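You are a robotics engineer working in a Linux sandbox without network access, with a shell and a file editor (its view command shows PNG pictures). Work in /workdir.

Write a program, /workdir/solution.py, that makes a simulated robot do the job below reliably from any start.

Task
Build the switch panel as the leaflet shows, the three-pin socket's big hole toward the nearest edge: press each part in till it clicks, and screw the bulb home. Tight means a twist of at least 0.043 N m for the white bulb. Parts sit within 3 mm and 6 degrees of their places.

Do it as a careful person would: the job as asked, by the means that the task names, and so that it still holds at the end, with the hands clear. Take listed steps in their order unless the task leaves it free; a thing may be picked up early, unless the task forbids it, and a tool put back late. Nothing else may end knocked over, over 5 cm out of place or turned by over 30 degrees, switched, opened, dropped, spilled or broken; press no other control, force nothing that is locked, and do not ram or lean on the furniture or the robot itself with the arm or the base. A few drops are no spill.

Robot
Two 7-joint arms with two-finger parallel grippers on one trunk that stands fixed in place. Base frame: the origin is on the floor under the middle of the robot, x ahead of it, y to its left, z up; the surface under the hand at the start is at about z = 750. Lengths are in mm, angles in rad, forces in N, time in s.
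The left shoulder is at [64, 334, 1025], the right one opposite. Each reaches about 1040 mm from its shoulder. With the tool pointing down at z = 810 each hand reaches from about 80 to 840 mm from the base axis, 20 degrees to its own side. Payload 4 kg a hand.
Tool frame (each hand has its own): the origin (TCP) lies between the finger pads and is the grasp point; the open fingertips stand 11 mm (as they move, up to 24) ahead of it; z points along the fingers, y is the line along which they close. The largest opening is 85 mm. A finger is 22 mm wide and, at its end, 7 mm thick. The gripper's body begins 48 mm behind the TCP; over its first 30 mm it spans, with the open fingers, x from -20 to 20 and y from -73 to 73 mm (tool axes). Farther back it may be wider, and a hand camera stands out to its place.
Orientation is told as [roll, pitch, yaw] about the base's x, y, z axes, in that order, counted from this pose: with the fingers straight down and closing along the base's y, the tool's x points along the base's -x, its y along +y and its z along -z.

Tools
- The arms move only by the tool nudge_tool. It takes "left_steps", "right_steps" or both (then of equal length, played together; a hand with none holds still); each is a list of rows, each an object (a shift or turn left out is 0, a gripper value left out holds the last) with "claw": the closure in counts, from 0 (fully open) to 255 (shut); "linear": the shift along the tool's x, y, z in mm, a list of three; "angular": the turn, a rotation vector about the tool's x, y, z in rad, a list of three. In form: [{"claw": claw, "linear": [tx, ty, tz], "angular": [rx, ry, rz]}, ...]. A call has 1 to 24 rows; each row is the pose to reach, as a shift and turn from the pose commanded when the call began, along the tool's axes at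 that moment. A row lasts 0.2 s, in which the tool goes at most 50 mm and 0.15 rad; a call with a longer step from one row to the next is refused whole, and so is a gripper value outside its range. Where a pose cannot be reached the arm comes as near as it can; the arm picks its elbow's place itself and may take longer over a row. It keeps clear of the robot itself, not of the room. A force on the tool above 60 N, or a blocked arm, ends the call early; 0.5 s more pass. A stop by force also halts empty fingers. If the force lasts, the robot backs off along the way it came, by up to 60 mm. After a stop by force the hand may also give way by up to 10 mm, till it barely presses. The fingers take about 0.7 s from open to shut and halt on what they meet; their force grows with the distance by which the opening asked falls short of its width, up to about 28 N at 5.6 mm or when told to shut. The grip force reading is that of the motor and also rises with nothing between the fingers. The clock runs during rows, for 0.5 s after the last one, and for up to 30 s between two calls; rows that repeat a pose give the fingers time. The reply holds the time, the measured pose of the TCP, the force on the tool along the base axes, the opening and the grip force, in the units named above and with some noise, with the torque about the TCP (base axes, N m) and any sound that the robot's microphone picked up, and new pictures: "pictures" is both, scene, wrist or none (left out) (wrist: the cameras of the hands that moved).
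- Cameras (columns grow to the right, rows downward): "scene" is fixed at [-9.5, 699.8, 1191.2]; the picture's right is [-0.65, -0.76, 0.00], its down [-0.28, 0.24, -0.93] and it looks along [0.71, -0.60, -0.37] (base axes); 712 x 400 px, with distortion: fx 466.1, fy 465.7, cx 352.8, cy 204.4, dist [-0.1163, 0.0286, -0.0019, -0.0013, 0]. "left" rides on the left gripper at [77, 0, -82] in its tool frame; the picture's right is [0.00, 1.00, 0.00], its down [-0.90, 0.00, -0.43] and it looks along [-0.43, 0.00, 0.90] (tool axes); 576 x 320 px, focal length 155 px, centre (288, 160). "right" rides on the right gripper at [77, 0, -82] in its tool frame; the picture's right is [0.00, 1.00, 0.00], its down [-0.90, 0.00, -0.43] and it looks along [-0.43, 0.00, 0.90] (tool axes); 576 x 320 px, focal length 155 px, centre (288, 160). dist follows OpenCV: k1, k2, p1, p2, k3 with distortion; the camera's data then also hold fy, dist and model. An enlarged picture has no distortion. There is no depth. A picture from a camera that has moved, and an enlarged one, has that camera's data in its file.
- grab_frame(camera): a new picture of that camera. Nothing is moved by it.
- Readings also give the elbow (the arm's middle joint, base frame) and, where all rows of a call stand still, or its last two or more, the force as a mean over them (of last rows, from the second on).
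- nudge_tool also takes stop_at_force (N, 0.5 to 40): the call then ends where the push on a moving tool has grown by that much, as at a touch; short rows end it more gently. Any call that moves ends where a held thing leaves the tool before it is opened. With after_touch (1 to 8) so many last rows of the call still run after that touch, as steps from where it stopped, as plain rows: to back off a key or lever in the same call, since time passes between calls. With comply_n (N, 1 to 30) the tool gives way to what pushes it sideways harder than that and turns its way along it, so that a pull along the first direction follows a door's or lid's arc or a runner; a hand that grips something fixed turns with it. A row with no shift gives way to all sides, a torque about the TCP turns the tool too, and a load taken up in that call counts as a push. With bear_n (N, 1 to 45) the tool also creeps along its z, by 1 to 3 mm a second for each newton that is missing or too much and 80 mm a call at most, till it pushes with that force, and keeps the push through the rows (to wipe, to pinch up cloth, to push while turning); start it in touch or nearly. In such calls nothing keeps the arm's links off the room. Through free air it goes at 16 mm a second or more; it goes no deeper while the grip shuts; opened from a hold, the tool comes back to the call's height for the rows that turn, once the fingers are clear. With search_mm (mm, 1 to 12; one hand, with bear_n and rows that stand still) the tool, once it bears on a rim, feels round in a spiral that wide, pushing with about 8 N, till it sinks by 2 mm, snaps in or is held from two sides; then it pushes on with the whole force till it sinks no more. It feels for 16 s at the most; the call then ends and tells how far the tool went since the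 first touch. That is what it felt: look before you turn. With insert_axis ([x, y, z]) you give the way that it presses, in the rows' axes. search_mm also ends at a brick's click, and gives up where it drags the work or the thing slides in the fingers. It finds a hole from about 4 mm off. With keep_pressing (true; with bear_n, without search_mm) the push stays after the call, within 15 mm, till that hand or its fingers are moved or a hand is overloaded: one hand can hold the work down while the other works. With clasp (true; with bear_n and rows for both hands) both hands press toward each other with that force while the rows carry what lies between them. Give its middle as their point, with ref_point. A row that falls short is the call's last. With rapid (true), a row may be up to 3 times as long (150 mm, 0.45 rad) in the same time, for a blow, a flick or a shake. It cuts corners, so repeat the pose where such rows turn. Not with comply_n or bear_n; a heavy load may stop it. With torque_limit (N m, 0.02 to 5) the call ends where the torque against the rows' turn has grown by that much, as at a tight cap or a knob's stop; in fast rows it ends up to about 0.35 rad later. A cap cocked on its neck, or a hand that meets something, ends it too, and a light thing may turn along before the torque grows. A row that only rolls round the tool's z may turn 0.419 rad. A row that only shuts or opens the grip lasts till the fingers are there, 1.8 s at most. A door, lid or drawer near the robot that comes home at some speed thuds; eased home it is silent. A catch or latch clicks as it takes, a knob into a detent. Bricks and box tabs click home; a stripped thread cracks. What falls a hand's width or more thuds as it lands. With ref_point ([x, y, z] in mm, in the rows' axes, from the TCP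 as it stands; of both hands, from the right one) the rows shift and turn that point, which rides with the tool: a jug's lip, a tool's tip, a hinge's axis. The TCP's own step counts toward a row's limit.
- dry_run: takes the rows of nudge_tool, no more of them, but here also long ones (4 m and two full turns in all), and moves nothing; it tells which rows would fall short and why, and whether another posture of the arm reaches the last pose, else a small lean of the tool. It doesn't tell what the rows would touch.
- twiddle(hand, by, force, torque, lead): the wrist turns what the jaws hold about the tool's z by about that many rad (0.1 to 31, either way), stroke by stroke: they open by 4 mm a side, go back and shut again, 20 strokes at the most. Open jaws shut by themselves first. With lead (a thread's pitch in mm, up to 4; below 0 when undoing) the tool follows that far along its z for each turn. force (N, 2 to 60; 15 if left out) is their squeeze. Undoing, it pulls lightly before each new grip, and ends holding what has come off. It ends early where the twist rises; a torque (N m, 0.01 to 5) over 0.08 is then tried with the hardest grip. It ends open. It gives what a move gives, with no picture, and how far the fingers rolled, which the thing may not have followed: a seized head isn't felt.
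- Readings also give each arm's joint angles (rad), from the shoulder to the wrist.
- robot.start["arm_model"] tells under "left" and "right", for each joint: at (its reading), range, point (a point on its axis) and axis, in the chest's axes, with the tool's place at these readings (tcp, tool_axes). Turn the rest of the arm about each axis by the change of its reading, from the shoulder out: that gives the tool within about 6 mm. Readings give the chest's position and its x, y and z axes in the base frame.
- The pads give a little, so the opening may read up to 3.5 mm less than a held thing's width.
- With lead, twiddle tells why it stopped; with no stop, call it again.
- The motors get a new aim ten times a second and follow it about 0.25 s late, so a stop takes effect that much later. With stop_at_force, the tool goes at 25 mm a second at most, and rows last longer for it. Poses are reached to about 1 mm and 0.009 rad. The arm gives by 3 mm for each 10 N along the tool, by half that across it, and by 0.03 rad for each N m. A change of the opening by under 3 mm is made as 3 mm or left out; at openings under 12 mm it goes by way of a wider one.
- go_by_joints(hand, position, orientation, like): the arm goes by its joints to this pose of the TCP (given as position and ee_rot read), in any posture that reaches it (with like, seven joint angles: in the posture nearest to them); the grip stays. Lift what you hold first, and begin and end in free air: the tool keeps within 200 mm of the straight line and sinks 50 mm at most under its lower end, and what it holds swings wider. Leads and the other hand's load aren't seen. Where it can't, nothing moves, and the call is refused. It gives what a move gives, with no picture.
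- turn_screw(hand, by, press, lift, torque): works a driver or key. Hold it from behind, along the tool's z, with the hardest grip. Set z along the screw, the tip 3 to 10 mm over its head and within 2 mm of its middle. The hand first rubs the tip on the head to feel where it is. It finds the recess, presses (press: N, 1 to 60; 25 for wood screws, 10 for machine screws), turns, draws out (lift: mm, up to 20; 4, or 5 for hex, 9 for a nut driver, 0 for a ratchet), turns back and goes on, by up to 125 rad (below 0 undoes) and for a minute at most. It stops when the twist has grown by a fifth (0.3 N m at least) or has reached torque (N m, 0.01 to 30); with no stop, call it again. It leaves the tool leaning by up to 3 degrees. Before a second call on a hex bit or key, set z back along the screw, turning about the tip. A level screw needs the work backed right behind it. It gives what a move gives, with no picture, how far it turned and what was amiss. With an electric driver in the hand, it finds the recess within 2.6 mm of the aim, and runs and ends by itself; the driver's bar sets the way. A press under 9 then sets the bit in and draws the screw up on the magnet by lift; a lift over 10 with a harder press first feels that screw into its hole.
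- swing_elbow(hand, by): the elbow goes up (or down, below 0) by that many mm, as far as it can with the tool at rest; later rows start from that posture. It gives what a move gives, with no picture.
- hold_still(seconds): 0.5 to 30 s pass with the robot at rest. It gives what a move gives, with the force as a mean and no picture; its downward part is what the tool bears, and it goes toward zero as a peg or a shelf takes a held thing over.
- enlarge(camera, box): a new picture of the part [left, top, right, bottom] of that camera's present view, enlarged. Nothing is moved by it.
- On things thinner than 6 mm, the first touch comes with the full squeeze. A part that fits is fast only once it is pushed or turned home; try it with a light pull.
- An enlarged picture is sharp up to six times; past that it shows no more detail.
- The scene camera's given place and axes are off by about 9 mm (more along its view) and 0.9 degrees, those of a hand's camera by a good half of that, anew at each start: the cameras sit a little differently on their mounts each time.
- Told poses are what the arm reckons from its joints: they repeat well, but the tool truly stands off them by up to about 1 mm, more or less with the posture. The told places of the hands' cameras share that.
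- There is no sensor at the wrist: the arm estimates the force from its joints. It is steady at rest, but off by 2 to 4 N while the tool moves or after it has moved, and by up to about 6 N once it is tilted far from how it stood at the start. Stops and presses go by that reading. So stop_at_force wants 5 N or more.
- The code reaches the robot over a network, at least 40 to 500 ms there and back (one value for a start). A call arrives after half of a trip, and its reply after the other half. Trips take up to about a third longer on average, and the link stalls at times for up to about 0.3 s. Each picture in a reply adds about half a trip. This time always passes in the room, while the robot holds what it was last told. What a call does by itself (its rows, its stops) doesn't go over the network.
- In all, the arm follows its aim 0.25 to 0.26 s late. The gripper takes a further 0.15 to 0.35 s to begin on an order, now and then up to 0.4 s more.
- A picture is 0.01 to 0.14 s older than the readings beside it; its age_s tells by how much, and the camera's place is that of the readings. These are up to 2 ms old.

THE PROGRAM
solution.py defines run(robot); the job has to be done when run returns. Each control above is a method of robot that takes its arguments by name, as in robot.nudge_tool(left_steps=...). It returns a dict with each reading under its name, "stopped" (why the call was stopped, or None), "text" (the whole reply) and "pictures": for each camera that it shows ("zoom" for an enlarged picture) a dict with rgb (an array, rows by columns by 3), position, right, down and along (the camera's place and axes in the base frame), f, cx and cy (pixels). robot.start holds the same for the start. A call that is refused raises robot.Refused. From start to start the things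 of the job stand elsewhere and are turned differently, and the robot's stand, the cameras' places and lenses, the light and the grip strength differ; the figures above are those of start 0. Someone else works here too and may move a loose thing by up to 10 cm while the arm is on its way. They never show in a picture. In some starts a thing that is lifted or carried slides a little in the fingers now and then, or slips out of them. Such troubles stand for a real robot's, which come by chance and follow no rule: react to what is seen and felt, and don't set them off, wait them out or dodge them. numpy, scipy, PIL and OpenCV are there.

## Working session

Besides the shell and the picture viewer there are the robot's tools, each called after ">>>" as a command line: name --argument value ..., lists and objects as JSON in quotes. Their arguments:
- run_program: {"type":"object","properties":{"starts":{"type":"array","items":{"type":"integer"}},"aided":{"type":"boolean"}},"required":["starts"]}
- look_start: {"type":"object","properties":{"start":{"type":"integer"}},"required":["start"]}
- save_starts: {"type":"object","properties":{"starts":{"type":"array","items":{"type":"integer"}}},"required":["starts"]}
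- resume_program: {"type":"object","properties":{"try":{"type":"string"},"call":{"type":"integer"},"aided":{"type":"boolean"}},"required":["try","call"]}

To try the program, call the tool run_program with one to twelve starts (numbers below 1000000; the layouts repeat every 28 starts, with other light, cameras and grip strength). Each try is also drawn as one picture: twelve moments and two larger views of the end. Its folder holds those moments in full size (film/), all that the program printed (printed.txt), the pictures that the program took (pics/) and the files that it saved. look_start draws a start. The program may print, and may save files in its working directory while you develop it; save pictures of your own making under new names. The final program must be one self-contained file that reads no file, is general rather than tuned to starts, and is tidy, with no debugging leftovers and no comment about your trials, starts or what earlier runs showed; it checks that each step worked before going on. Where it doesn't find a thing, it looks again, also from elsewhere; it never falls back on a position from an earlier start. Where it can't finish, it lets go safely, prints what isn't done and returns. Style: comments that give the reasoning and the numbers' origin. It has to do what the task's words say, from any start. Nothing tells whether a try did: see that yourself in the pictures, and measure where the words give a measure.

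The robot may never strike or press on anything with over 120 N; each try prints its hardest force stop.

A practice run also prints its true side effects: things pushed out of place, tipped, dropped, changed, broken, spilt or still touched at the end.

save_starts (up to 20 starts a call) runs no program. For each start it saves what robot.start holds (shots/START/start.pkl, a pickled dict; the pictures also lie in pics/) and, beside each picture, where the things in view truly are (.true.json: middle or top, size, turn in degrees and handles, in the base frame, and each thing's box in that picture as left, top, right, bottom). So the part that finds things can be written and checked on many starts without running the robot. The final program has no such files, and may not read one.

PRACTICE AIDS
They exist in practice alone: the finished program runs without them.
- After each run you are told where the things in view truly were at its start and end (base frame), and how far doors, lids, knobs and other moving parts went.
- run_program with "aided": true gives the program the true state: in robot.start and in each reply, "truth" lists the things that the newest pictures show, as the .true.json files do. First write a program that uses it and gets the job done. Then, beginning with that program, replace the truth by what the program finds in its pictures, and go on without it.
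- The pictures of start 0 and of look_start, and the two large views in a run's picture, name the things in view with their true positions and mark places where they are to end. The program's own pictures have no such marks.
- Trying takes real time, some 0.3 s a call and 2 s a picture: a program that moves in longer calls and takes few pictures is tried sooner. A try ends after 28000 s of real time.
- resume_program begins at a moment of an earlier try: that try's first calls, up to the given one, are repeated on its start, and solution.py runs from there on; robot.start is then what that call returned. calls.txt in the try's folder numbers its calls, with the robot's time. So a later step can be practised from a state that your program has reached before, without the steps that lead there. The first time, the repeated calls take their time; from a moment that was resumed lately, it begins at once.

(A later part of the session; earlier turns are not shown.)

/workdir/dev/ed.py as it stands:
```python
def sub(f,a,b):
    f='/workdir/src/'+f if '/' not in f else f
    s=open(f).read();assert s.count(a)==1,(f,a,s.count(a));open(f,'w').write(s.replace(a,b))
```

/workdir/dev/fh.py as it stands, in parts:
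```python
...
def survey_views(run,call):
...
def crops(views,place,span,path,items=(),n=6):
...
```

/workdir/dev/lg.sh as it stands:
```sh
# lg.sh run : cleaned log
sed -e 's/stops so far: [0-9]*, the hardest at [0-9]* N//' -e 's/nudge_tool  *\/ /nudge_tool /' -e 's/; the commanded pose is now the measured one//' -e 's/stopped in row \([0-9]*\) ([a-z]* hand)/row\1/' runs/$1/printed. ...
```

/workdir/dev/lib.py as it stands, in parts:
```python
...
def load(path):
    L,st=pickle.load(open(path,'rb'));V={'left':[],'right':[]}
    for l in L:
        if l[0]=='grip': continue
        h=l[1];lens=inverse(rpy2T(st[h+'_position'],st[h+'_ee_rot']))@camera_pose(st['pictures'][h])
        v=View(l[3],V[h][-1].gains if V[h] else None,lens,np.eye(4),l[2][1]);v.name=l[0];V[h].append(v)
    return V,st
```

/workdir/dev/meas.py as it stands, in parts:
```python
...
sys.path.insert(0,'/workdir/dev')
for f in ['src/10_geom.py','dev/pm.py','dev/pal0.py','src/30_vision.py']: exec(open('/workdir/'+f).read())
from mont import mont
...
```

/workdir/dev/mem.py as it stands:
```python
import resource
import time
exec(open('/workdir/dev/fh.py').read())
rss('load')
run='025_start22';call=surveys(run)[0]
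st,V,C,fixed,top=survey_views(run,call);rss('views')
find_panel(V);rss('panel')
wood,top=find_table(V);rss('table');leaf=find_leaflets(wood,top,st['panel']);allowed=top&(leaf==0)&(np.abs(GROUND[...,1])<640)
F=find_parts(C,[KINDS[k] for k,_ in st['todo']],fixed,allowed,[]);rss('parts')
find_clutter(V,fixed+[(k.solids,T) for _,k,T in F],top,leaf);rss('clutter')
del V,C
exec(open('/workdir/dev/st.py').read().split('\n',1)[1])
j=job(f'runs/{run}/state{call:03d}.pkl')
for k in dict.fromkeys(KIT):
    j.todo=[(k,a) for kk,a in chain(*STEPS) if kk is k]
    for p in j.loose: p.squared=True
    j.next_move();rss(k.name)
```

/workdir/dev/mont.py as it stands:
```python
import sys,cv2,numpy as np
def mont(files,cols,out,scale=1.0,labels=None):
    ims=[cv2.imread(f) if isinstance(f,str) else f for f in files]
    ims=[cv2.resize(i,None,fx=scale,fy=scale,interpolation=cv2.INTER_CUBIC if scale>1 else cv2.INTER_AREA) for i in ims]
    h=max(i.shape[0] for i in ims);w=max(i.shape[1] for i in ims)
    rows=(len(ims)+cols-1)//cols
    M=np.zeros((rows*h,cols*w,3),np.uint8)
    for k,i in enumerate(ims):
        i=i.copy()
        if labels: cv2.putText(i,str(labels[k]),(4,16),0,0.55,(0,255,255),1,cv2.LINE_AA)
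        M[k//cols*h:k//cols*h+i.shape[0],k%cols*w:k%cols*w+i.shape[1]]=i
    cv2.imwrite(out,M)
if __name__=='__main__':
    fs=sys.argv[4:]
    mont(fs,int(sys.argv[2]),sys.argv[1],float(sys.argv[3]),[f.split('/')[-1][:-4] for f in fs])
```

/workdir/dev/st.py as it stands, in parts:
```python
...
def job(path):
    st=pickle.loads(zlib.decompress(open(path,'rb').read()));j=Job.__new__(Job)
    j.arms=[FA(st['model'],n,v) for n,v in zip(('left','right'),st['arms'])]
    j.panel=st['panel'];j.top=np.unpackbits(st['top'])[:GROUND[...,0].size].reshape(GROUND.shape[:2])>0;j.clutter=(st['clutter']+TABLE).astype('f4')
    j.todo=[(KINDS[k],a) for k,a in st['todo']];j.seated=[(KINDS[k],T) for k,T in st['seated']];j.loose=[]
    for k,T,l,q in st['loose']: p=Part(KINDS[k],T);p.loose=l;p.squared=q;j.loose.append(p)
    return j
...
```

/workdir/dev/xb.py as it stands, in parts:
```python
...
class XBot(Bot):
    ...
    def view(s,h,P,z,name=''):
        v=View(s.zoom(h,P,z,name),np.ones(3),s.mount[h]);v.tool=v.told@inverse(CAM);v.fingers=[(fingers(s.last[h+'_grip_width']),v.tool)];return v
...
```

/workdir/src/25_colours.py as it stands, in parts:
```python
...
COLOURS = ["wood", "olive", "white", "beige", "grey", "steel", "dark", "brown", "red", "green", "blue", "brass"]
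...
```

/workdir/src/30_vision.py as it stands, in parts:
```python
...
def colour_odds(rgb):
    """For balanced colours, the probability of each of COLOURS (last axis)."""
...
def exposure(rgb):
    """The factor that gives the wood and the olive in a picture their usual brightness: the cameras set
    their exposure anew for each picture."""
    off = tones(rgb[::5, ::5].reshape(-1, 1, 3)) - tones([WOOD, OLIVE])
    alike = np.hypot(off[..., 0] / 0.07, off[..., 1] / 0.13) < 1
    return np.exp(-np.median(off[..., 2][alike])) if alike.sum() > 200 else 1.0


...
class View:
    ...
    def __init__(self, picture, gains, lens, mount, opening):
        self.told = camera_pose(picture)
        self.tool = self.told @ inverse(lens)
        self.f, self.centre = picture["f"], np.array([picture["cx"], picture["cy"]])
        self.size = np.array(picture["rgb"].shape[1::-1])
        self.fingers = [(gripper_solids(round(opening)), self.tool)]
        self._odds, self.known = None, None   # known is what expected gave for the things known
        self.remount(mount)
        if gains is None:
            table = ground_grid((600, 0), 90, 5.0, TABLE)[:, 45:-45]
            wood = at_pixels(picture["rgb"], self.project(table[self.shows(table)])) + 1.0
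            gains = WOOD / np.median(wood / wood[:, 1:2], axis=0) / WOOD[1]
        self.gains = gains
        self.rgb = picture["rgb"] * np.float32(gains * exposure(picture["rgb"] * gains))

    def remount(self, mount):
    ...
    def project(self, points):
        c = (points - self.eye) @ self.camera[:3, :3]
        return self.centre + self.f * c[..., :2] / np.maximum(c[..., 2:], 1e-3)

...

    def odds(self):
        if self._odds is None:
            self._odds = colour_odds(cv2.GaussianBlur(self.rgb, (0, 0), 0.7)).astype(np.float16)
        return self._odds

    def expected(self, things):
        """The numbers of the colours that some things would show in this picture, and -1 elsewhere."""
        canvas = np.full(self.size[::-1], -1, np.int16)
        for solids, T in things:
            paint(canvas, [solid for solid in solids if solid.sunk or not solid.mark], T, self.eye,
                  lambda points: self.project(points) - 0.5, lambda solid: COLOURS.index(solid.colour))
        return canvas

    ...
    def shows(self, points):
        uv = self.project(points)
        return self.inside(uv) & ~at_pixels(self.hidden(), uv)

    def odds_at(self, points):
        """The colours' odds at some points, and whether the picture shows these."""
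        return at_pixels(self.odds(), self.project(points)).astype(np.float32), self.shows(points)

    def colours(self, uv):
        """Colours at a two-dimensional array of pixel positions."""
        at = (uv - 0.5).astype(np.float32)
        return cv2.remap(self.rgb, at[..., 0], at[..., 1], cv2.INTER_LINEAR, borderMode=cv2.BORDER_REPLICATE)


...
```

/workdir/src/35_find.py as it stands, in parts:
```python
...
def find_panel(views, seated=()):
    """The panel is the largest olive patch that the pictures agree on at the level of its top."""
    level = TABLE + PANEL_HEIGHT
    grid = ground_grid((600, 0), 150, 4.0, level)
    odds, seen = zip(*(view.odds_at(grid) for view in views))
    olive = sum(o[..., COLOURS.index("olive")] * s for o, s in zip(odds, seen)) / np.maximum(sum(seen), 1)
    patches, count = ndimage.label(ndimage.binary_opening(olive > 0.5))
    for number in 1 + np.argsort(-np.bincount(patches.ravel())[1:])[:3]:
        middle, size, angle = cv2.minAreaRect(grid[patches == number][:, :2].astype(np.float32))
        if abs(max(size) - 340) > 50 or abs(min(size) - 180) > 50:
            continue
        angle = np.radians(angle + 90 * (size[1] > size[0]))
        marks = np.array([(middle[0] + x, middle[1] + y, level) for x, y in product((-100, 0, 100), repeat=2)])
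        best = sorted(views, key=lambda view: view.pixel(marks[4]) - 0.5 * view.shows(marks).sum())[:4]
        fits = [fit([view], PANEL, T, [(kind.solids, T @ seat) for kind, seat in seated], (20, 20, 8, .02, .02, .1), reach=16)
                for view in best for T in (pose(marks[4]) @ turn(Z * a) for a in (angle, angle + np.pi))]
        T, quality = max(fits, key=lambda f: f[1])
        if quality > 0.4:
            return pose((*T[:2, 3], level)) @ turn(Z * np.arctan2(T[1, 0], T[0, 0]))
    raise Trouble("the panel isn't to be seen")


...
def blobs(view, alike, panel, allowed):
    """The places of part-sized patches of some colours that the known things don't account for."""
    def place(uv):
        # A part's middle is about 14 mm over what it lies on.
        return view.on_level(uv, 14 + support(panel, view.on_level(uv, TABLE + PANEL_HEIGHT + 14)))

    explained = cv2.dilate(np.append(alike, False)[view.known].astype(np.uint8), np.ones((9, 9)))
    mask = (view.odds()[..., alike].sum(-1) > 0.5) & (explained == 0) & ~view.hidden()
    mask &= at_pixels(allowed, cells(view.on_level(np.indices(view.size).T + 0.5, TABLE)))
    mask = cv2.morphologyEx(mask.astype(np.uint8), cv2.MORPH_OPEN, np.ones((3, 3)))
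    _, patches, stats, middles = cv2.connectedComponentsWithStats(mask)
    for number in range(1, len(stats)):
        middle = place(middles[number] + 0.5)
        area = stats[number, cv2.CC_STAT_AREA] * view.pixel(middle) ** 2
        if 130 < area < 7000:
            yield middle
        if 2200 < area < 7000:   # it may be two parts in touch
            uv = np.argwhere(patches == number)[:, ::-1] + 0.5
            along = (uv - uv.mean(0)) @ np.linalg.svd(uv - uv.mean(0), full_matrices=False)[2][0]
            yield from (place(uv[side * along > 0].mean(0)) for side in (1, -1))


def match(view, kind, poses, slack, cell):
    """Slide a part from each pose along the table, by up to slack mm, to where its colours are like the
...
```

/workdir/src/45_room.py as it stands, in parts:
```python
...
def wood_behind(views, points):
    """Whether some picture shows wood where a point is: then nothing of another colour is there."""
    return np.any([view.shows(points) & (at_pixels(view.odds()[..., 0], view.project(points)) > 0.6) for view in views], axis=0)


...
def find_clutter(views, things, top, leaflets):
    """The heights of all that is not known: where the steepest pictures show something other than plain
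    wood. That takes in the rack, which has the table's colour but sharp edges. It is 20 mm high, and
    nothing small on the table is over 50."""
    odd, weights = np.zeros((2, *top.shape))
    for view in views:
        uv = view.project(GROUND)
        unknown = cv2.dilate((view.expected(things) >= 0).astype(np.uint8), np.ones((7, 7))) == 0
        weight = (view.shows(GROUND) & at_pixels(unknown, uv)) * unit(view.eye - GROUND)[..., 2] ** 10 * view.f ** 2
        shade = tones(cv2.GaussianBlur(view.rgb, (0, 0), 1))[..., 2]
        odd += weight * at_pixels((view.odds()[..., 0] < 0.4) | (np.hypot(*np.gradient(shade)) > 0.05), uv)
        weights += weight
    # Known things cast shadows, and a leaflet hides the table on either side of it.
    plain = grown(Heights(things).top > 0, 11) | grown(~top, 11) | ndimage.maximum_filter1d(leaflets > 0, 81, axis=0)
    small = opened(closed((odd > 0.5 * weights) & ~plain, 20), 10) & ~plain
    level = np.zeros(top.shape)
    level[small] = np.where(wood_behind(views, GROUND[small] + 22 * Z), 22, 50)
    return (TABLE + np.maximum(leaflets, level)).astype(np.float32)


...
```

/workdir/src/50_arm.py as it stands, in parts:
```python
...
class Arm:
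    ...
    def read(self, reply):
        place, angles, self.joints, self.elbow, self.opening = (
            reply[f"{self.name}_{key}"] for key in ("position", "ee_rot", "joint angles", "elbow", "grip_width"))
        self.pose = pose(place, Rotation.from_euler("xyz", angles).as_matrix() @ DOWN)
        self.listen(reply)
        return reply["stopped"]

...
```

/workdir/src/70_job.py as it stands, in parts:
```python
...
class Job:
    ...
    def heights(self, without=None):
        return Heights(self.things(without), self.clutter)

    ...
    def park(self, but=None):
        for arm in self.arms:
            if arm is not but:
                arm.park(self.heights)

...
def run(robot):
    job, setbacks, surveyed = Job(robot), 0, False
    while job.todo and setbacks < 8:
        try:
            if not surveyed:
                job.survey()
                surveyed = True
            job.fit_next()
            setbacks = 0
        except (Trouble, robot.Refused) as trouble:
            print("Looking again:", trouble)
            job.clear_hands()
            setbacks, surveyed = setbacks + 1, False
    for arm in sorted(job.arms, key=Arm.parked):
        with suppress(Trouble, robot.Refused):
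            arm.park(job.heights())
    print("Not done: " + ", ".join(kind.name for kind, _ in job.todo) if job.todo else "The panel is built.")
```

```bash
cd /workdir && sh dev/lg.sh 025_start14 150 | awk '/bulb/ && !f {f=1} f' | grep -v "^  SURVEY" | sed -n '1,400p' | awk '/t=[0-9]* #[0-9]* bulb/ && !g {g=1} g' | head -70
```

```text
  t=1203 #555 bulb right [ 819.1 -279.   761.8] 22 > 22 [ 420.  -214.5  762. ] w 45 short 0.0 cost 3.3  slack 16
    fit160 see_part q 0.78 [ 820.2 -277.9  761.9] [1.1 1.2 0.1 0.3 0.  0.2] 
    fit161 see_part q 0.80 [ 820.4 -277.8  761.9] [-1.7  1.2  0.1  0.3  0.   0.4] 
    fit162 see_part q 0.78 [ 820.1 -277.9  761.9] [ 4.   1.1  0.1  0.3  0.  -0. ] 
    fit163 see_part q 0.79 [ 820.2 -277.8  761.9] [ 1.1 -1.8  0.1  0.3  0.   0.2] 
    fit164 see_part q 0.78 [ 820.2 -277.9  761.9] [1.1 4.1 0.1 0.3 0.  0.2] 
    line #559 9 z 784.5 err [-0.3  0.5  0. ] 0.1 deg F [0.  0.5 2.3] w 61.2
Looking again: the bulb isn't in the fingers
    fit165 refit q 0.96 [647.2  59.5 792. ] [ 0.   0.1  0.   0.  -0.   0.1] E [-0.8 -0.5  0.5] 0
  NEW []
  t=1284 #605 bulb right [ 822. -277.  762.] 22v > 22v [ 420.  -214.5  762. ] w 45 short 0.0 cost 3.8  slack 16
    fit166 see_part q 0.89 [ 824.  -277.1  761.8] [ 2.  -0.1 -0.2 -0.3 -0.1  0.9] 
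    line #610 9 z 783.5 err [-0.5  0.4 -0.6] 0.3 deg F [-1.1 -0.2  2.9] w 61.2
Looking again: the bulb isn't in the fingers
    fit167 refit q 0.96 [647.1  59.6 792. ] [-0.1  0.1  0.   0.  -0.  -0. ] E [-0.9 -0.4  0.5] 0
  NEW []
  t=1384 #656 bulb right [ 824.6 -275.4  761.9] 22 > 22 [402.3  30.7 762. ] w 45 short 0.0 cost 4.3  slack 16
    fit168 see_part q 0.78 [ 826.9 -274.2  761.8] [ 2.3  1.2 -0.1 -0.1 -0.   1.1] 
    fit169 see_part q 0.78 [ 827.  -274.2  761.8] [-0.6  1.2 -0.  -0.1 -0.   1.2] 
    fit170 see_part q 0.78 [ 826.8 -274.3  761.8] [ 5.2  1.2 -0.1 -0.  -0.   0.9] 
    fit171 see_part q 0.78 [ 827.  -274.2  761.8] [ 2.3 -1.8 -0.1 -0.  -0.   1.1] 
    fit172 see_part q 0.79 [ 826.9 -274.3  761.8] [ 2.3  4.2 -0.  -0.1 -0.   1.1] 
    line #661 9 z 783.6 err [ 0.6 -0.1 -0.4] 0.4 deg F [-0.2  0.3  2.9] w 61.2
Looking again: the bulb isn't in the fingers
    fit173 refit q 0.96 [647.   59.6 792. ] [-0.  0. -0.  0.  0.  0.] E [-1.  -0.4  0.5] 0
  NEW []
  t=1482 #707 bulb right [ 828.3 -272.2  761.8] 49 > 49 [ 617.7 -300.7  762. ] w 45 short 0.0 cost 4.3  slack 16
    fit174 see_part q 0.82 [ 830.5 -272.1  761.8] [ 2.3  0.1 -0.  -0.  -0.   1.8] 
    line #713 9 z 780.7 err [-0.2 -0.6  0.4] 0.2 deg F [-2.  -0.4  2.4] w 61.2
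    fit175 see_held q 0.19 [ 617.2 -299.9  796.7] [ 0.2  0.1 -0.  -0.   0.  -0.1] 
    fit176 see_held q 0.49 [ 616.3 -297.4  797.4] [-0.6  2.6  0.8  0.7 -0.2  0.6] 
    fit177 see_held q 0.54 [ 616.2 -296.3  794.4] [-1.  -0.2  1.   3.1 -0.6  0.5] 
    fit178 see_held q 0.53 [ 616.8 -297.4  799.7] [-1.2 -0.6 -0.8 -3.4  0.4  1.4] 
    fit179 see_held q 0.22 [ 616.3 -301.6  792.7] [ 0.4  1.5 -0.2 -1.6  0.3 -0.1] 
    fit180 see_held q 0.32 [ 617.  -300.1  801.7] [ 0.2  3.7  1.8  3.2 -0.5 -0.3] 
    fit181 see_held q 0.54 [ 615.8 -294.8  789.6] [-1.1  0.4 -0.6 -2.8  0.   1.2] 
    fit182 see_held q 0.36 [ 617.3 -299.6  805.9] [-0.2  3.6  1.9  6.3 -0.9 -0.4] 
    line #719 6 z 781.1 err [ 0.4 -0.2  2.3] 0.3 deg F [-2.3 -1.4  6.8] w 47.2
    letgo jumped [-0.8  0.3 -1.8]
  t=1524 #721 bulb right [ 618.1 -300.9  762. ] 28v > 49 (126, 42, 20.7) w 45 short 0.0 cost 0.7  slack 16
    fit183 see_part q 0.79 [ 617.6 -300.8  761.9] [-0.5  0.1 -0.1 -0.1 -0.1 -1.7] 
    fit184 see_part q 0.78 [ 618.8 -300.2  761.9] [-2.4  0.7 -0.1 -0.1 -0.1 -0.2] 
    fit185 see_part q 0.79 [ 615.4 -301.9  762. ] [ 0.3 -1.  -0.1 -0.1 -0.  -4.5] 
    fit186 see_part q 0.78 [ 618.4 -300.4  761.9] [ 0.3 -2.5 -0.1 -0.1 -0.  -0.7] 
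    fit187 see_part q 0.78 [ 615.8 -301.8  762. ] [-2.3  2.1 -0.1 -0.1 -0.  -4. ] 
    line #725 9 z 783.7 err [-0.  -0.3 -0.1] 0.3 deg F [-1.4  0.9  2.4] w 60.4
    fit188 see_held q 0.91 [690.1 -67.5 858.9] [-0.2 -0.7  0.5  0.4 -0.1  0. ] 
    fit189 see_held q 0.89 [690.2 -67.4 859.1] [-0.1 -0.5  0.6  0.6 -0.2  0. ] 
    fit190 see_panel q 0.99 [648.3  58.9 791.7] [ 1.3 -0.7 -0.3  0.  -0.  -0.1] E [ 0.3 -1.1  0.3] -0
    line #732  z 885.5 err [-0.2 -0.   0.1] 0.3 deg F [-2.7 -1.4  1.5] w 44.0
    line #733 14 z 877.7 err [ 2.6 -0.5  3.3] 0.5 deg F [ 0.5 -1.3  6.3] w 44.0
      #734 nudge_tool the right tool went since the first touch: [7.9, -2.3, -32.8] / row10: the held thing left the tool
    bear #734 10 ['search_mm'] z 844.9 d [  7.7  -2.5 -32.8] 4.8 deg F [-1.9 -1.6  2.8] w 40.8
    line #735 7 z 844.9 err [-0.1  0.   0. ] 0.2 deg F [-2.9 -1.4  2.5] w 40.8
    fit191 see_panel q 0.97 [647.   59.8 792. ] [ 0.   0.2 -0.  -0.  -0.   0. ] E [-1.  -0.2  0.5] 0
    fit192 see_seated q 0.06 [689.2 -66.1 811.5] [ 0.   0.  -1.2 -0.2  1.  -0. ] 
Looking again: the bulb isn't in its place
    fit193 refit q 0.94 [647.3  59.6 792. ] [ 0.3 -0.1  0.   0.  -0.  -0. ] E [-0.7 -0.4  0.5] 0
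  NEW []
    fit194 see_panel q 0.96 [647.3  59.7 791.9] [ 0.   0.1 -0.1 -0.  -0.   0. ] E [-0.7 -0.3  0.4] 0
    fit195 see_seated q 0.05 [689.4 -66.3 812.2] [ 0.   0.  -0.5 -0.3  0.4  0. ] 
Looking again: the bulb isn't in its place
    fit196 refit q 0.93 [647.2  59.7 792. ] [-0.1  0.1  0.   0.  -0.   0. ] E [-0.8 -0.3  0.5] 0
  NEW []
    fit197 see_panel q 0.96 [647.1  60.  792.1] [-0.1  0.3  0.1 -0.  -0.   0. ] E [-0.9  0.   0.6] 0
    fit198 see_seated q 0.07 [689.2 -66.  811.4] [ 0.  -0.  -1.3  0.2  0.9 -0. ] 
Looking again: the bulb isn't in its place
    fit199 refit q 0.92 [647.1  59.7 792. ] [-0.1  0.   0.   0.  -0.  -0. ] E [-0.9 -0.3  0.5] 0
  NEW []
    fit200 see_panel q 0.94 [647.2  59.8 791.9] [ 0.1  0.1 -0.1 -0.  -0.   0.1] E [-0.8 -0.2  0.5] 0
```

```bash
cd /workdir && python3 dev/mont.py view/a.png 3 0.8 runs/025_start14/f188.jpg runs/025_start14/f190.jpg runs/025_start14/f191.jpg runs/025_start14/f192.jpg runs/025_start14/f175.jpg runs/025_start14/f199.jpg; cat dev/ins.py; python3 dev/ins.py 025
```

```text
import re,glob,sys,collections,numpy as np
DEP={'fuse':11,'batten holder':12,'blue knob':9,'green plug':13,'black plug':13,'bulb':11.3}
R=collections.defaultdict(list)
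for d in sorted(glob.glob('runs/%s_*'%sys.argv[1])):
    for blk in re.split(r'\n  t=',open(d+'/printed.txt').read())[1:]:
        m=re.match(r'\d+ #(\d+) (.*?) (left|right) .*short ([\d.]+)',blk);k,short=m[2],float(m[4]);dep=DEP.get(k,16)
        L=list(re.finditer(r'line #\d+ 14 z ([\d.]+) err \[(.*?)\]',blk))
        if not L: continue
        l=L[-1];e=float(l[2].split()[2]);z0=float(l[1])-e-max(dep-8,short-1);rest=blk[l.end():];inhand=rest.split('see_panel')[0]
        zs=re.findall(r' z ([\d.]+)',inhand);h=float(zs[-1])-z0 if zs else e
        R[k,short>0].append((round(h,1),bool(re.search('snap|click',inhand)),len(re.findall('pressed',rest)),round(e,1),short,d[-7:]+'#'+m[1]))
for k,v in sorted(R.items()):
    c=[x[0] for x in v if x[1]];n=[x for x in v if not x[1]]
    print(k,len(v),'clicked',len(c),np.percentile(c,[0,50,100]) if c else '','first err',np.percentile([x[3] for x in v],[10,50,90]).round(1))
    if n: print('     no click (h,short,presses):',[(x[0],x[4],x[2]) for x in sorted(n)][-12:])
('batten holder', False) 10 clicked 9 [-2.8 -0.6  1.4] first err [-0.6  0.   7. ]
     no click (h,short,presses): [(0.2, 0.0, 1)]
('black plug', False) 9 clicked 7 [-0.8  0.4  3.3] first err [2.9 4.2 6.3]
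     no click (h,short,presses): [(3.3, 0.0, 1), (5.0, 0.0, 2)]
('blue knob', False) 10 clicked 10 [-3.2  -1.25 -0.4 ] first err [-0.5 -0.2  0.3]
('bulb', False) 9 clicked 0  first err [-0.4 -0.1  1.2]
     no click (h,short,presses): [(-26.2, 0.0, 0), (-0.7, 0.0, 0), (-0.4, 0.0, 0), (-0.3, 0.0, 0), (-0.1, 0.0, 0), (0.0, 0.0, 0), (0.1, 0.0, 0), (0.5, 0.0, 0), (0.7, 0.0, 0)]
('fan regulator', False) 8 clicked 8 [-0.6  -0.25  1.2 ] first err [-1.1  0.   0.7]
('fan regulator', True) 2 clicked 0  first err [-0.5 -0.2  0. ]
     no click (h,short,presses): [(4.0, 5.9, 1), (4.9, 5.9, 1)]
('fuse', False) 10 clicked 10 [-1.2 -0.1  1. ] first err [2.5 3.4 4.4]
('fuse', True) 20 clicked 0  first err [2.5 3.4 4.4]
     no click (h,short,presses): [(5.5, 5.8, 1), (5.5, 5.8, 1), (5.5, 5.8, 1), (5.7, 5.8, 1), (5.7, 5.8, 1), (5.7, 5.8, 1), (5.8, 5.8, 1), (5.8, 5.8, 1), (6.0, 5.8, 1), (6.0, 5.8, 1), (6.1, 5.8, 1), (7.4, 5.8, 1)]
('green plug', False) 9 clicked 7 [-2.2  0.6  1.1] first err [1.8 2.3 3.6]
     no click (h,short,presses): [(2.9, 0.0, 1), (4.2, 0.0, 1)]
('red indicator', False) 1 clicked 1 [-0.7 -0.7 -0.7] first err [2.8 2.8 2.8]
('red indicator', True) 9 clicked 0  first err [1.5 2.4 3.9]
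     no click (h,short,presses): [(2.2, 8.8, 1), (4.8, 4.3, 1), (5.4, 6.0, 1), (5.4, 6.0, 1), (5.5, 6.0, 1), (5.5, 6.0, 1), (5.6, 6.0, 1), (5.8, 6.0, 1), (7.3, 5.6, 1)]
('three-pin socket', False) 9 clicked 9 [-0.6 -0.2  0.1] first err [-0.6  0.   0.8]
('three-pin socket', True) 1 clicked 0  first err [0.1 0.1 0.1]
     no click (h,short,presses): [(8.0, 8.2, 1)]
('two-pin socket', False) 10 clicked 10 [-0.8  -0.35  0.3 ] first err [0.1 0.4 7.2]
('white switch', False) 1 clicked 1 [-0.9 -0.9 -0.9] first err [2.1 2.1 2.1]
('white switch', True) 59 clicked 0  first err [2.3 2.7 3.3]
     no click (h,short,presses): [(7.3, 7.0, 1), (7.3, 7.0, 1), (7.6, 7.0, 1), (7.8, 8.8, 1), (8.0, 7.0, 1), (8.0, 8.8, 1), (8.2, 8.8, 1), (8.7, 8.8, 1), (8.7, 8.8, 1), (8.9, 8.8, 1), (9.0, 8.8, 1), (10.2, 8.8, 1)]
```

View /workdir/view/a.png

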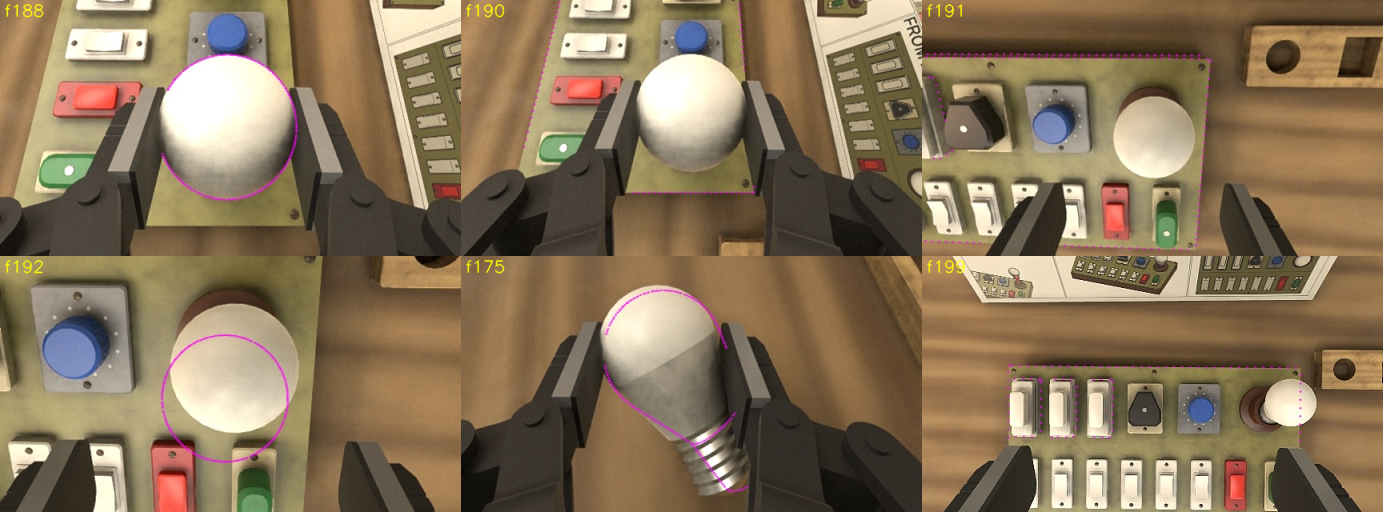

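```bash
cd /workdir && python3 - <<'E'
import re,glob
for d in sorted(glob.glob('runs/02[0-5]_*')):
    t=open(d+'/printed.txt').read()
    for blk in re.split(r'\n  t=',t)[1:]:
        m=re.match(r'\d+ #(\d+) bulb (left|right) (\[.*?\]) (\d+v?) > (\d+v?) (.)',blk)
        if not m or m[6]!='(': continue
        L=re.findall(r'line #\d+ (?:14|10|8|7) z [\d.]+ err (\[.*?\])',blk)
        print(d[5:],m[2],m[4],m[5],L[:2],'search' if 'first touch' in blk else '',re.findall('Looking again: (.{25})',blk)[:1],re.findall(r'see_held q ([\d.]+)',blk)[:2])
E
sh dev/lg.sh 025_start23 170 | awk '/t=[0-9]* #[0-9]* green/ && !g {g=1} g' | head -20;  sh dev/lg.sh 025_start18 170 | awk '/t=[0-9]* #[0-9]* black/ && !g {g=1} g' | head -32
```

```text
020_start1 right 28v 49 ['[-0.2 -0.1  0.3]', '[0.2 0.5 2.1]']  [] ['0.91', '0.91']
020_start2 right 31v 49 ['[-0.1 -0.   0. ]', '[0.3 0.  1.5]']  [] ['0.86', '0.86']
020_start3 right 28v 49 ['[0.2 0.4 0.4]', '[ 0.1 -0.6  1.6]']  [] ['0.81', '0.86']
023_start0 right 28v 49 ['[-0.3  0.5  0.1]', '[ 0.2 -0.2  2.6]']  [] ['0.87', '0.85']
023_start10 right 28v 49 ['[ 0.   0.5 -0. ]', '[ 0.3 -0.5  2.1]']  [] ['0.88', '0.88']
023_start11 right 38v 40 ['[ 0.1 -0.2  0.2]', '[-0.3  0.   1.8]']  [] ['0.90', '0.89']
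023_start12 right 31v 49 ['[0.1 0.2 0.5]', '[ 0.2 -0.4  2.3]']  [] ['0.84', '0.84']
023_start15 right 28v 49 ['[-0.1 -0.2 -0.3]', '[0.3 0.4 1.7]']  [] ['0.88', '0.89']
023_start4 right 38 39v ['[ 0.   0.1 -0.4]', '[ 0.1 -0.2  1.6]']  [] ['0.74', '0.83']
023_start5 right 28v 49 ['[0.9 0.2 0.2]', '[-0.9  0.   2. ]']  [] ['0.84', '0.85']
023_start8 right 28v 49 ['[0.2 0.  0.1]', '[ 0.  -0.2  2.2]']  [] ['0.84', '0.84']
023_start9 right 28v 49 ['[-0.2 -0.1  0.7]', '[0.1 0.3 1.7]']  [] ['0.86', '0.85']
  t=1037 #500 green plug right [ 848.5 -199.3  758.8] 18 > 18 [ 423.2 -246.8  759. ] w 38 short 0.0 cost 3.6 askew slack 10
    fit129 see_part q 0.90 [ 849.4 -198.9  758.9] [0.9 0.3 0.2 0.1 0.1 0.3] 
    line #504 9 z 781.9 err [-0.1  0.9  0.2] 0.4 deg F [ 0.6 -2.4  0.4] w 48.4
      #505 nudge_tool row1: the force on the tool passed its limit at 60 N (the readings are from after the stop)
Looking again: the green plug isn't in the fingers
    fit130 refit q 0.95 [593.5  61.2 792. ] [-0.8  0.1  0.   0.  -0.   0.3] E [-0.5  0.2  0.5] 0
  SURVEY #550 3 missing [] low [('green plug', [864.0, -192.0, 759.0], 0.4)]
  NEW [('green plug', [864.0, -192.0, 759.0], -0.0)]
Looking again: no hand can get at the green plug
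    fit131 refit q 0.93 [593.6  61.2 792. ] [ 0.1  0.   0.   0.  -0.   0. ] E [-0.4  0.2  0.5] 0
  SURVEY #595 3 missing [] low [('green plug', [864.0, -192.0, 759.0], 0.4)]
  NEW []
Looking again: no hand can get at the green plug
    fit132 refit q 0.93 [593.7  61.2 792. ] [ 0.  -0.1 -0.   0.  -0.   0. ] E [-0.3  0.2  0.5] 0
  SURVEY #640 3 missing [] low [('green plug', [865.0, -192.0, 758.0], 0.4)]
  NEW []
Looking again: no hand can get at the green plug
    fit133 refit q 0.95 [593.6  61.1 792. ] [-0.  -0.1  0.   0.  -0.   0. ] E [-0.4  0.1  0.5] 0
  SURVEY #687 3 missing [] low [('green plug', [864.0, -192.0, 758.0], 0.39)]
  NEW []
  t=1098 #511 black plug right [ 833.7 -382.2  763. ] 19 > 19 [419.5   0.9 763. ] w 36 short 0.0 cost 2.4  slack 16
    fit150 see_part q 0.76 [ 833.6 -382.2  763. ] [-0.1  0.  -0.   0.  -0.1  1.1] 
    fit151 see_part q 0.77 [ 833.7 -382.1  763. ] [-3.1  0.   0.   0.  -0.1  1.1] 
    fit152 see_part q 0.77 [ 833.6 -382.2  762.9] [ 2.9  0.  -0.1  0.  -0.1  1.1] 
    fit153 see_part q 0.76 [ 833.6 -382.1  763. ] [-0.1 -3.  -0.   0.1 -0.1  1.1] 
    fit154 see_part q 0.76 [ 833.6 -382.2  763. ] [-0.1  3.  -0.  -0.  -0.1  1.1] 
    line #516 9 z 789.8 err [-0.7  0.1 -1.2] 0.2 deg F [ 1.  -0.6 -0.2] w 51.9
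    fit155 see_held q 0.67 [417.4  -0.3 797.3] [-0.9 -0.1 -0.1  0.  -0.2 -0.1] 
    fit156 see_held q 0.53 [417.4   0.2 796.5] [-0.8  0.4 -0.9  0.9  0.3  0. ] 
    line #522 6 z 790.1 err [0.6 0.3 1.7] 0.1 deg F [-0.8  0.3  6.1] w 36.0
  t=1126 #524 black plug right [420.1   1.1 763. ] 9 > 10 (-10, 42, 8) w 36 short 0.0 cost 0.4  slack 16
    fit157 see_part q 0.98 [419.9   0.6 762.9] [-0.2 -0.5 -0.1 -0.1 -0.1 -0.2] 
    line #529 9 z 795.3 err [ 0.7 -0.7  0.1] 0.4 deg F [ 0.4 -1.5  0.6] w 51.6
    fit158 see_held q 0.41 [688.2 -26.6 848.5] [-0.7  0.4  0.2  0.  -0.1 -0.1] 
    fit159 see_held q 0.63 [687.6 -26.6 847.7] [-1.4  0.3 -0.6  0.1 -0.3 -0.1] 
    fit160 see_panel q 0.91 [645.7 -37.3 791.7] [-1.  -0.  -0.3 -0.  -0.   0. ] E [-1.3  0.7  0.2] -0
    line #537  z 849.2 err [-0.   0.1  0. ] 0.3 deg F [ 0.2 -0.1  0.2] w 36.0
    line #538 14 z 842.5 err [-0.1  0.7  4.3] 0.2 deg F [-1.3 -0.3  5.7] w 36.0
      #539 nudge_tool the right tool went since the first touch: [-1.0, 0.2, -3.9]
    bear #539 10 ['search_mm'] z 838.7 d [-1.   0.5 -3.8] 0.4 deg F [3.5 2.6 4.3] w 36.0
    bear #540 20 ['comply_n'] z 838.2 d [-0.1  0.3 -0.5] 0.4 deg F [-2.2 -0.4 19.6] w 36.0
    fit161 see_panel q 0.98 [646.6 -37.6 791.6] [-0.2 -0.4 -0.4 -0.  -0.  -0. ] E [-0.4  0.4  0.1] -0
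      #546 nudge_tool row5: force
    line #546 6 z 853.7 err [0.6 0.6 6.7] 0.3 deg F [ 0.7 -1.3  0.9] w 0.0
    bear #547 20 ['comply_n'] z 852.7 d [ 2.4  0.6 -1. ] 1.2 deg F [-1.3 -3.6 20.3] w 0.0
    bear #548 30 ['comply_n'] z 852.3 d [ 0.1 -0.1 -0.4] 0.7 deg F [ 0.8 -2.6 29.2] w 0.0
      #549 nudge_tool row10: the arm was blocked
    bear #549 40 ['comply_n'] z 852.0 d [ 0.8 -0.3 -0.3] 0.9 deg F [ 1.6 -1.2  1.1] w 0.0
    pressed right 32
    fit162 see_panel q 0.96 [646.  -37.5 791.8] [-0.8 -0.3 -0.2  0.   0.  -0.1] E [-1.   0.5  0.4] -1
      #555 nudge_tool row5: force
    line #555 6 z 853.3 err [-0.3 -0.1  6. ] 0.1 deg F [-0.5 -1.9  1.7] w 0.0Traceback (most recent call last):
  File "<stdin>", line 3, in <module>
FileNotFoundError: [Errno 2] No such file or directory: 'runs/024_start23/printed.txt'
```

```bash
cd /workdir && sh dev/lg.sh 025_start18 170 | sed -n '/#555 6/,+9p'; ls runs/025_start23/pics | tail -300 | grep png | head -0; python3 - <<'E'
exec(open('/workdir/dev/fh.py').read())
run='025_start23'
st,V,C,fixed,top=survey_views(run,550)
ims=crops(C,np.array([864,-192,759.]),200,None,n=3)
a=cv2.resize(cv2.imread(f'runs/{run}/f129.jpg'),None,fx=1,fy=1)
cv2.imwrite('view/a.png',np.hstack([a]+ims))
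E
```

```text
    line #555 6 z 853.3 err [-0.3 -0.1  6. ] 0.1 deg F [-0.5 -1.9  1.7] w 0.0
    bear #556 20 ['comply_n'] z 853.2 d [-0.3  0.2 -0.1] 0.9 deg F [-3.  -3.4 20. ] w 0.0
    bear #557 30 ['comply_n'] z 852.9 d [-0.3 -0.1 -0.3] 0.7 deg F [-2.9 -3.6 30.5] w 0.0
      #558 nudge_tool heard: snap / row5: the force on the tool passed its limit at 60 N (the readings are from after the stop)
    bear #558 40 ['comply_n'] z 849.2 d [-2.7 -0.9 -3.7] 0.7 deg F [-1.1 -1.7  0.7] w 0.0
    pressed right 20v
  t=1213 #559 bulb right [ 765.6 -285.7  761.3] 21 > 21 [389.3  17.7 762. ] w 45 short 0.0 cost 2.7  slack 16
    fit163 see_part q 0.91 [ 765.6 -285.8  761.5] [-0.1 -0.1  0.2  0.   0.1 -0.1] 
    line #564 9 z 782.6 err [-0.1 -0.2 -0.9] 0.2 deg F [ 0.2 -0.4  0.4] w 61.5
    fit164 see_held q 0.84 [388.1  16.3 794.9] [-0.2 -0.6 -0.1  0.2  0.1 -0.5] 
```

View /workdir/view/a.png

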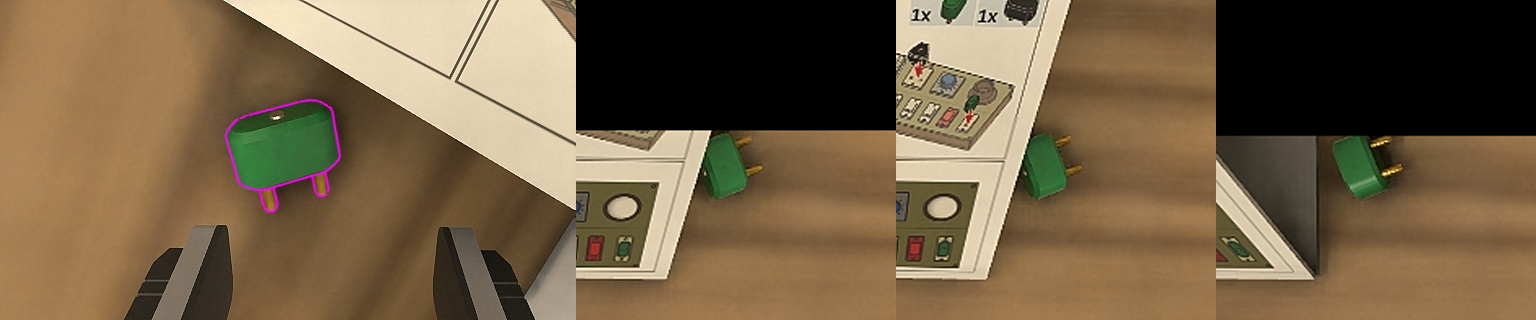

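```bash
cd /workdir && cat > dev/pan.py <<'E'
import pickle,glob,sys,re,numpy as np
for d in sorted(glob.glob('runs/%s_*'%sys.argv[1])):
    try: R=pickle.load(open(d+'/fits.pkl','rb'))
    except Exception: continue
    takes=[(int(a),b) for a,b in re.findall(r't=\d+ #(\d+) (.*?) (?:left|right)',open(d+'/printed.txt').read())]
    last=first=None;out=[]
    for r in R:
        L=r['truth'];L=L['things'] if isinstance(L,dict) else L or []
        b=[t for t in L if 'box' in t['name']]
        if not b: continue
        p=np.r_[b[0]['centre'][:2],b[0].get('yaw',0)];c=r['views'][0][0]
        if last is None: first=p
        elif np.abs(p-last[0]).max()>0.9: out.append('%s#%d-%d %s'%([k for n,k in takes if n<=last[1]][-1:][0][:7] if [k for n,k in takes if n<=last[1]] else '',last[1],c,(p-last[0]).round(1).tolist()))
        last=p,c
    print(d[5:],'total',(last[0]-first).round(1),'; '.join(out))
E
python3 dev/pan.py 025; python3 dev/pan.py 023
```

```text
025_start14 total [0. 0. 0.] 
025_start17 total [-1.  0.  0.] bulb#678-687 [-1.0, 0.0, 0.0]
025_start18 total [-1.  2.  1.] fuse#57-68 [0.0, 2.0, 0.0]; fuse#121-130 [-1.0, 0.0, 0.0]; white s#198-208 [0.0, 0.0, 1.0]
025_start19 total [-3.  2.  0.] fuse#129-139 [-3.0, 2.0, 0.0]
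025_start20 total [-2.  0.  0.] fuse#70-80 [-2.0, 0.0, 1.0]; white s#510-517 [1.0, 0.0, 0.0]; green p#610-621 [-1.0, 0.0, -1.0]
025_start21 total [0. 0. 0.] 
025_start22 total [-3. -1.  0.] fuse#55-65 [-1.0, 0.0, 0.0]; black p#455-462 [-2.0, -1.0, 0.0]
025_start23 total [-4.  1.  1.] fuse#71-82 [-1.0, 0.0, 0.0]; fuse#104-114 [-2.0, 1.0, 1.0]; white s#315-324 [-1.0, 0.0, 0.0]
025_start24 total [-4.  2.  1.] fuse#56-66 [-2.0, 1.0, 1.0]; fuse#92-101 [-1.0, 1.0, 0.0]; batten #169-178 [-1.0, 0.0, 0.0]
025_start25 total [-2. -2.  1.] fuse#69-79 [0.0, -1.0, 1.0]; fuse#111-121 [-1.0, -1.0, 0.0]; fuse#155-165 [-1.0, 1.0, 0.0]; green p#659-668 [0.0, -1.0, 0.0]Traceback (most recent call last):
  File "/workdir/dev/pan.py", line 8, in <module>
    L=r['truth'];L=L['things'] if isinstance(L,dict) else L or []
      ~^^^^^^^^^
KeyError: 'truth'
```

```bash
cd /workdir && sed -n '/def insert/,/def press/p' /tmp/src_023/70_job.py; python3 dev/ins.py 023 | cut -c1-220; sh dev/lg.sh 025_start19 150 | sed -n '/#121/,/#142/p' | grep -v fit; grep -h "first touch" runs/025_*/printed.txt | sed 's/.*touch: //' | awk -F'/' '{print $2}' | sed 's/stopped in row [0-9]* ([a-z]* hand)//' | sort | uniq -c
```

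```text
    def insert(self, move, held, seat):
        """Bring a part over its seat and into it, as far as the hand has room, and let go."""
        arm, kind = move.arm, move.part.kind
        self.go(arm, shifted(move.goal @ inverse(held), (kind.depth + 35) * Z))
        # The holder's turn can't be seen in the hand, so it is tried a little to either side as well.
        for spin in (0, 0.1, -0.1) if kind is HOLDER else (0, 0, 0):
            self.check_held(move)
            held, quality = self.see_held(arm, kind, held)
            if not quality or gap(inverse(held), move.grip.pose)[1] > 0.3:
                raise Trouble(f"the {kind.name} doesn't sit in the fingers as it should")
            if kind is THREE_PIN and self.see_held(arm, kind, held @ turn(Z * np.pi))[1] > quality + 0.05:
                raise Trouble("the three-pin socket's big hole would be on the wrong side")
            goal = self.see_panel(arm, seat, [(kind.solids, arm.pose @ held)]) @ seat
            tool = goal @ turn(Z * spin) @ inverse(held)

            def height():
                return (arm.pose - tool)[2, 3]

            if not arm.line(shifted(tool, (kind.depth + 5) * Z), 12, stop_at_force=12):
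                arm.settle(shifted(tool, (kind.depth + 3) * Z))
                # A part that stands on the rim is pushed no harder than the arm's give makes of these 8 mm.
                arm.line(shifted(tool, max(kind.depth - 8, move.short - 1) * Z), 3, stop_at_force=14)
                if height() > kind.depth - 2.5:
                    arm.bear(10, search_mm=3)
                self.check_held(move)
                if height() < kind.depth - 2.5:
                    break
            arm.rise(kind.depth + 35 - height())
        else:
            raise Trouble(f"the {kind.name} doesn't go into its place")
        if kind.presses and not move.short:
            arm.push(20)   # with more, the part slides in the fingers
        else:
            arm.line(shifted(arm.pose, min(move.short - 2 - height(), 0) * Z), 3, stop_at_force=7)
        # It counts as loose, and as high as it may stand, till it is known to be fast.
        move.part.pose = shifted(move.goal, max(height(), 0) * Z)
        self.loose.append(move.part)
        arm.let_go(10)

    def press(self, part, seat, force):
('batten holder', False) 10 clicked 8 [-2.2  0.3  1.4] first err [-0.5 -0.2  7.6]
     no click (h,short,presses): [(5.8, 0.0, 1), (8.2, 0.0, 2)]
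('black plug', False) 10 clicked 9 [-0.2  0.6  1.1] first err [3.3 4.2 4.6]
     no click (h,short,presses): [(8.1, 0.0, 3)]
('black plug', True) 1 clicked 0  first err [5.3 5.3 5.3]
     no click (h,short,presses): [(7.1, 5.2, 3)]
('blue knob', False) 10 clicked 10 [-5.9  -1.45 -0.7 ] first err [-0.7 -0.2  0.4]
('bulb', False) 9 clicked 0  first err [-0.3  0.1  0.5]
     no click (h,short,presses): [(-0.4, 0.0, 0), (-0.3, 0.0, 0), (-0.3, 0.0, 0), (-0.2, 0.0, 0), (0.0, 0.0, 0), (0.1, 0.0, 0), (0.2, 0.0, 0), (0.3, 0.0, 0), (0.6, 0.0, 0)]
('fan regulator', False) 7 clicked 7 [-0.7 -0.3  0.2] first err [-0.8 -0.5  0.4]
('fan regulator', True) 3 clicked 0  first err [-0.3  0.   0.2]
     no click (h,short,presses): [(4.7, 6.4, 1), (5.3, 7.2, 1), (5.9, 5.9, 1)]
('fuse', False) 6 clicked 6 [-0.5  0.   0.5] first err [3.4 3.8 4.4]
('fuse', True) 28 clicked 0  first err [2.7 3.4 6.7]
     no click (h,short,presses): [(6.2, 5.8, 1), (6.2, 5.8, 1), (6.2, 5.8, 1), (6.4, 5.8, 1), (6.5, 5.8, 1), (6.5, 5.8, 1), (6.6, 5.8, 1), (6.6, 5.8, 1), (7.0, 5.8, 1), (7.3, 5.8, 1), (7.4, 5.8, 1), (7.6, 5.8, 1)]
('green plug', False) 10 clicked 10 [-0.2   0.65  2.6 ] first err [2.1 3.  5. ]
('red indicator', True) 10 clicked 0  first err [1.8 2.6 2.8]
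     no click (h,short,presses): [(4.5, 6.0, 1), (5.1, 6.0, 1), (5.3, 4.8, 1), (5.5, 6.0, 1), (5.7, 6.0, 1), (5.7, 7.0, 1), (5.8, 6.0, 1), (5.9, 6.0, 1), (6.0, 6.0, 1), (6.7, 7.0, 1)]
('three-pin socket', False) 5 clicked 4 [-0.1  -0.05  0.  ] first err [-0.8 -0.5  0.2]
     no click (h,short,presses): [(3.8, 0.0, 1)]
('three-pin socket', True) 5 clicked 0  first err [-0.1  0.3  0.6]
     no click (h,short,presses): [(3.5, 4.3, 1), (3.8, 4.3, 1), (4.6, 4.3, 1), (5.7, 5.9, 1), (7.2, 7.2, 1)]
('two-pin socket', False) 9 clicked 8 [-0.8 -0.5  0.7] first err [0.1 0.6 7.5]
     no click (h,short,presses): [(0.5, 0.0, 1)]
('two-pin socket', True) 1 clicked 0  first err [0.1 0.1 0.1]
     no click (h,short,presses): [(6.4, 5.9, 1)]
('white switch', False) 5 clicked 5 [-0.6 -0.5  0.4] first err [2.4 2.6 3.1]
('white switch', True) 55 clicked 0  first err [2.4 2.9 3.7]
     no click (h,short,presses): [(7.0, 6.0, 1), (7.2, 6.0, 1), (7.3, 7.0, 1), (7.6, 8.8, 1), (7.9, 8.8, 1), (7.9, 8.8, 1), (8.1, 8.8, 1), (8.2, 8.8, 1), (8.2, 8.8, 1), (8.7, 8.8, 1), (9.9, 6.0, 1), (10.1, 9.0, 1)]
     21 
     98  : it sank and bears again, or is held from two sides; the commanded pose is now the measured one
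      1  : the held thing left the tool; the commanded pose is now the measured one
      1  heard: snap
      3  heard: snap 
```

```bash
cd /workdir && cp -r src /tmp/src_025 && python3 - <<'E'
exec(open('dev/ed.py').read())
# memory
sub('30_vision.py','''        self.gains = gains
        self.rgb = picture["rgb"] * np.float32(gains * exposure(picture["rgb"] * gains))
''','''        self.gains, self._rgb = gains, picture["rgb"]
        self._balance = np.float32(gains * exposure(picture["rgb"] * gains))

    @property
    def rgb(self):
        return cv2.transform(self._rgb.astype(np.float32), np.diag(self._balance))
''')
sub('30_vision.py','''    def odds(self):
        if self._odds is None:
            self._odds = colour_odds(cv2.GaussianBlur(self.rgb, (0, 0), 0.7)).astype(np.float16)
        return self._odds
''','''    def odds(self):
        """The colours' odds at each pixel, in per cent: a survey keeps many views, and bytes take little memory."""
        if self._odds is None:
            self._odds = (100 * colour_odds(cv2.GaussianBlur(self.rgb, (0, 0), 0.7)) + 0.5).astype(np.uint8)
        return self._odds
''')
sub('30_vision.py','self.project(points)).astype(np.float32), self.shows(points)','self.project(points)) / np.float32(100), self.shows(points)')
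sub('30_vision.py','canvas = np.full(self.size[::-1], -1, np.int16)','canvas = np.full(self.size[::-1], -1, np.int8)')
sub('30_vision.py','''        return cv2.remap(self.rgb, at[..., 0], at[..., 1], cv2.INTER_LINEAR, borderMode=cv2.BORDER_REPLICATE)
''','''        return self._balance * cv2.remap(self._rgb.astype(np.float32), at[..., 0], at[..., 1], cv2.INTER_LINEAR,
                                         borderMode=cv2.BORDER_REPLICATE)
''')
sub('30_vision.py','''    @property
    def rgb(self):
        return cv2.transform(self._rgb.astype(np.float32), np.diag(self._balance))
''','''    @property
    def rgb(self):
        return self._rgb * self._balance
''')
sub('35_find.py','.sum(-1) > 0.5) & (explained','.sum(-1) > 50) & (explained')
sub('45_room.py','view.project(points)) > 0.6)','view.project(points)) > 60)')
sub('45_room.py','[..., 0] < 0.4)','[..., 0] < 40)')
sub('35_find.py','''    odds, seen = zip(*(view.odds_at(grid) for view in views))
    olive = sum(o[..., COLOURS.index("olive")] * s for o, s in zip(odds, seen)) / np.maximum(sum(seen), 1)
    patches, count = ndimage.label(ndimage.binary_opening(olive > 0.5))
''','''    votes = sum((odds[..., COLOURS.index("olive")] - 0.5) * seen for odds, seen in (view.odds_at(grid) for view in views))
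    patches = ndimage.label(ndimage.binary_opening(votes > 0))[0]
''')
sub('70_job.py','arm.park(job.heights())','arm.park(job.heights)')
E
export OMP_NUM_THREADS=1 OPENBLAS_NUM_THREADS=1; python3 dev/mem.py
```

```text
load 124 107 0.6
views 129 130 0.9
panel 229 213 3.9
table 246 209 5.4
parts 246 223 23.9
clutter 270 225 26.6
fuse 271 205 26.9
three-pin socket 271 205 27.0
batten holder 271 205 27.1
fan regulator 271 205 27.1
white switch 271 205 27.2
two-pin socket 271 205 27.2
red indicator 271 205 27.2
blue knob 373 221 27.6
green plug 373 221 27.9
black plug 373 221 27.9
bulb 374 250 28.2
```

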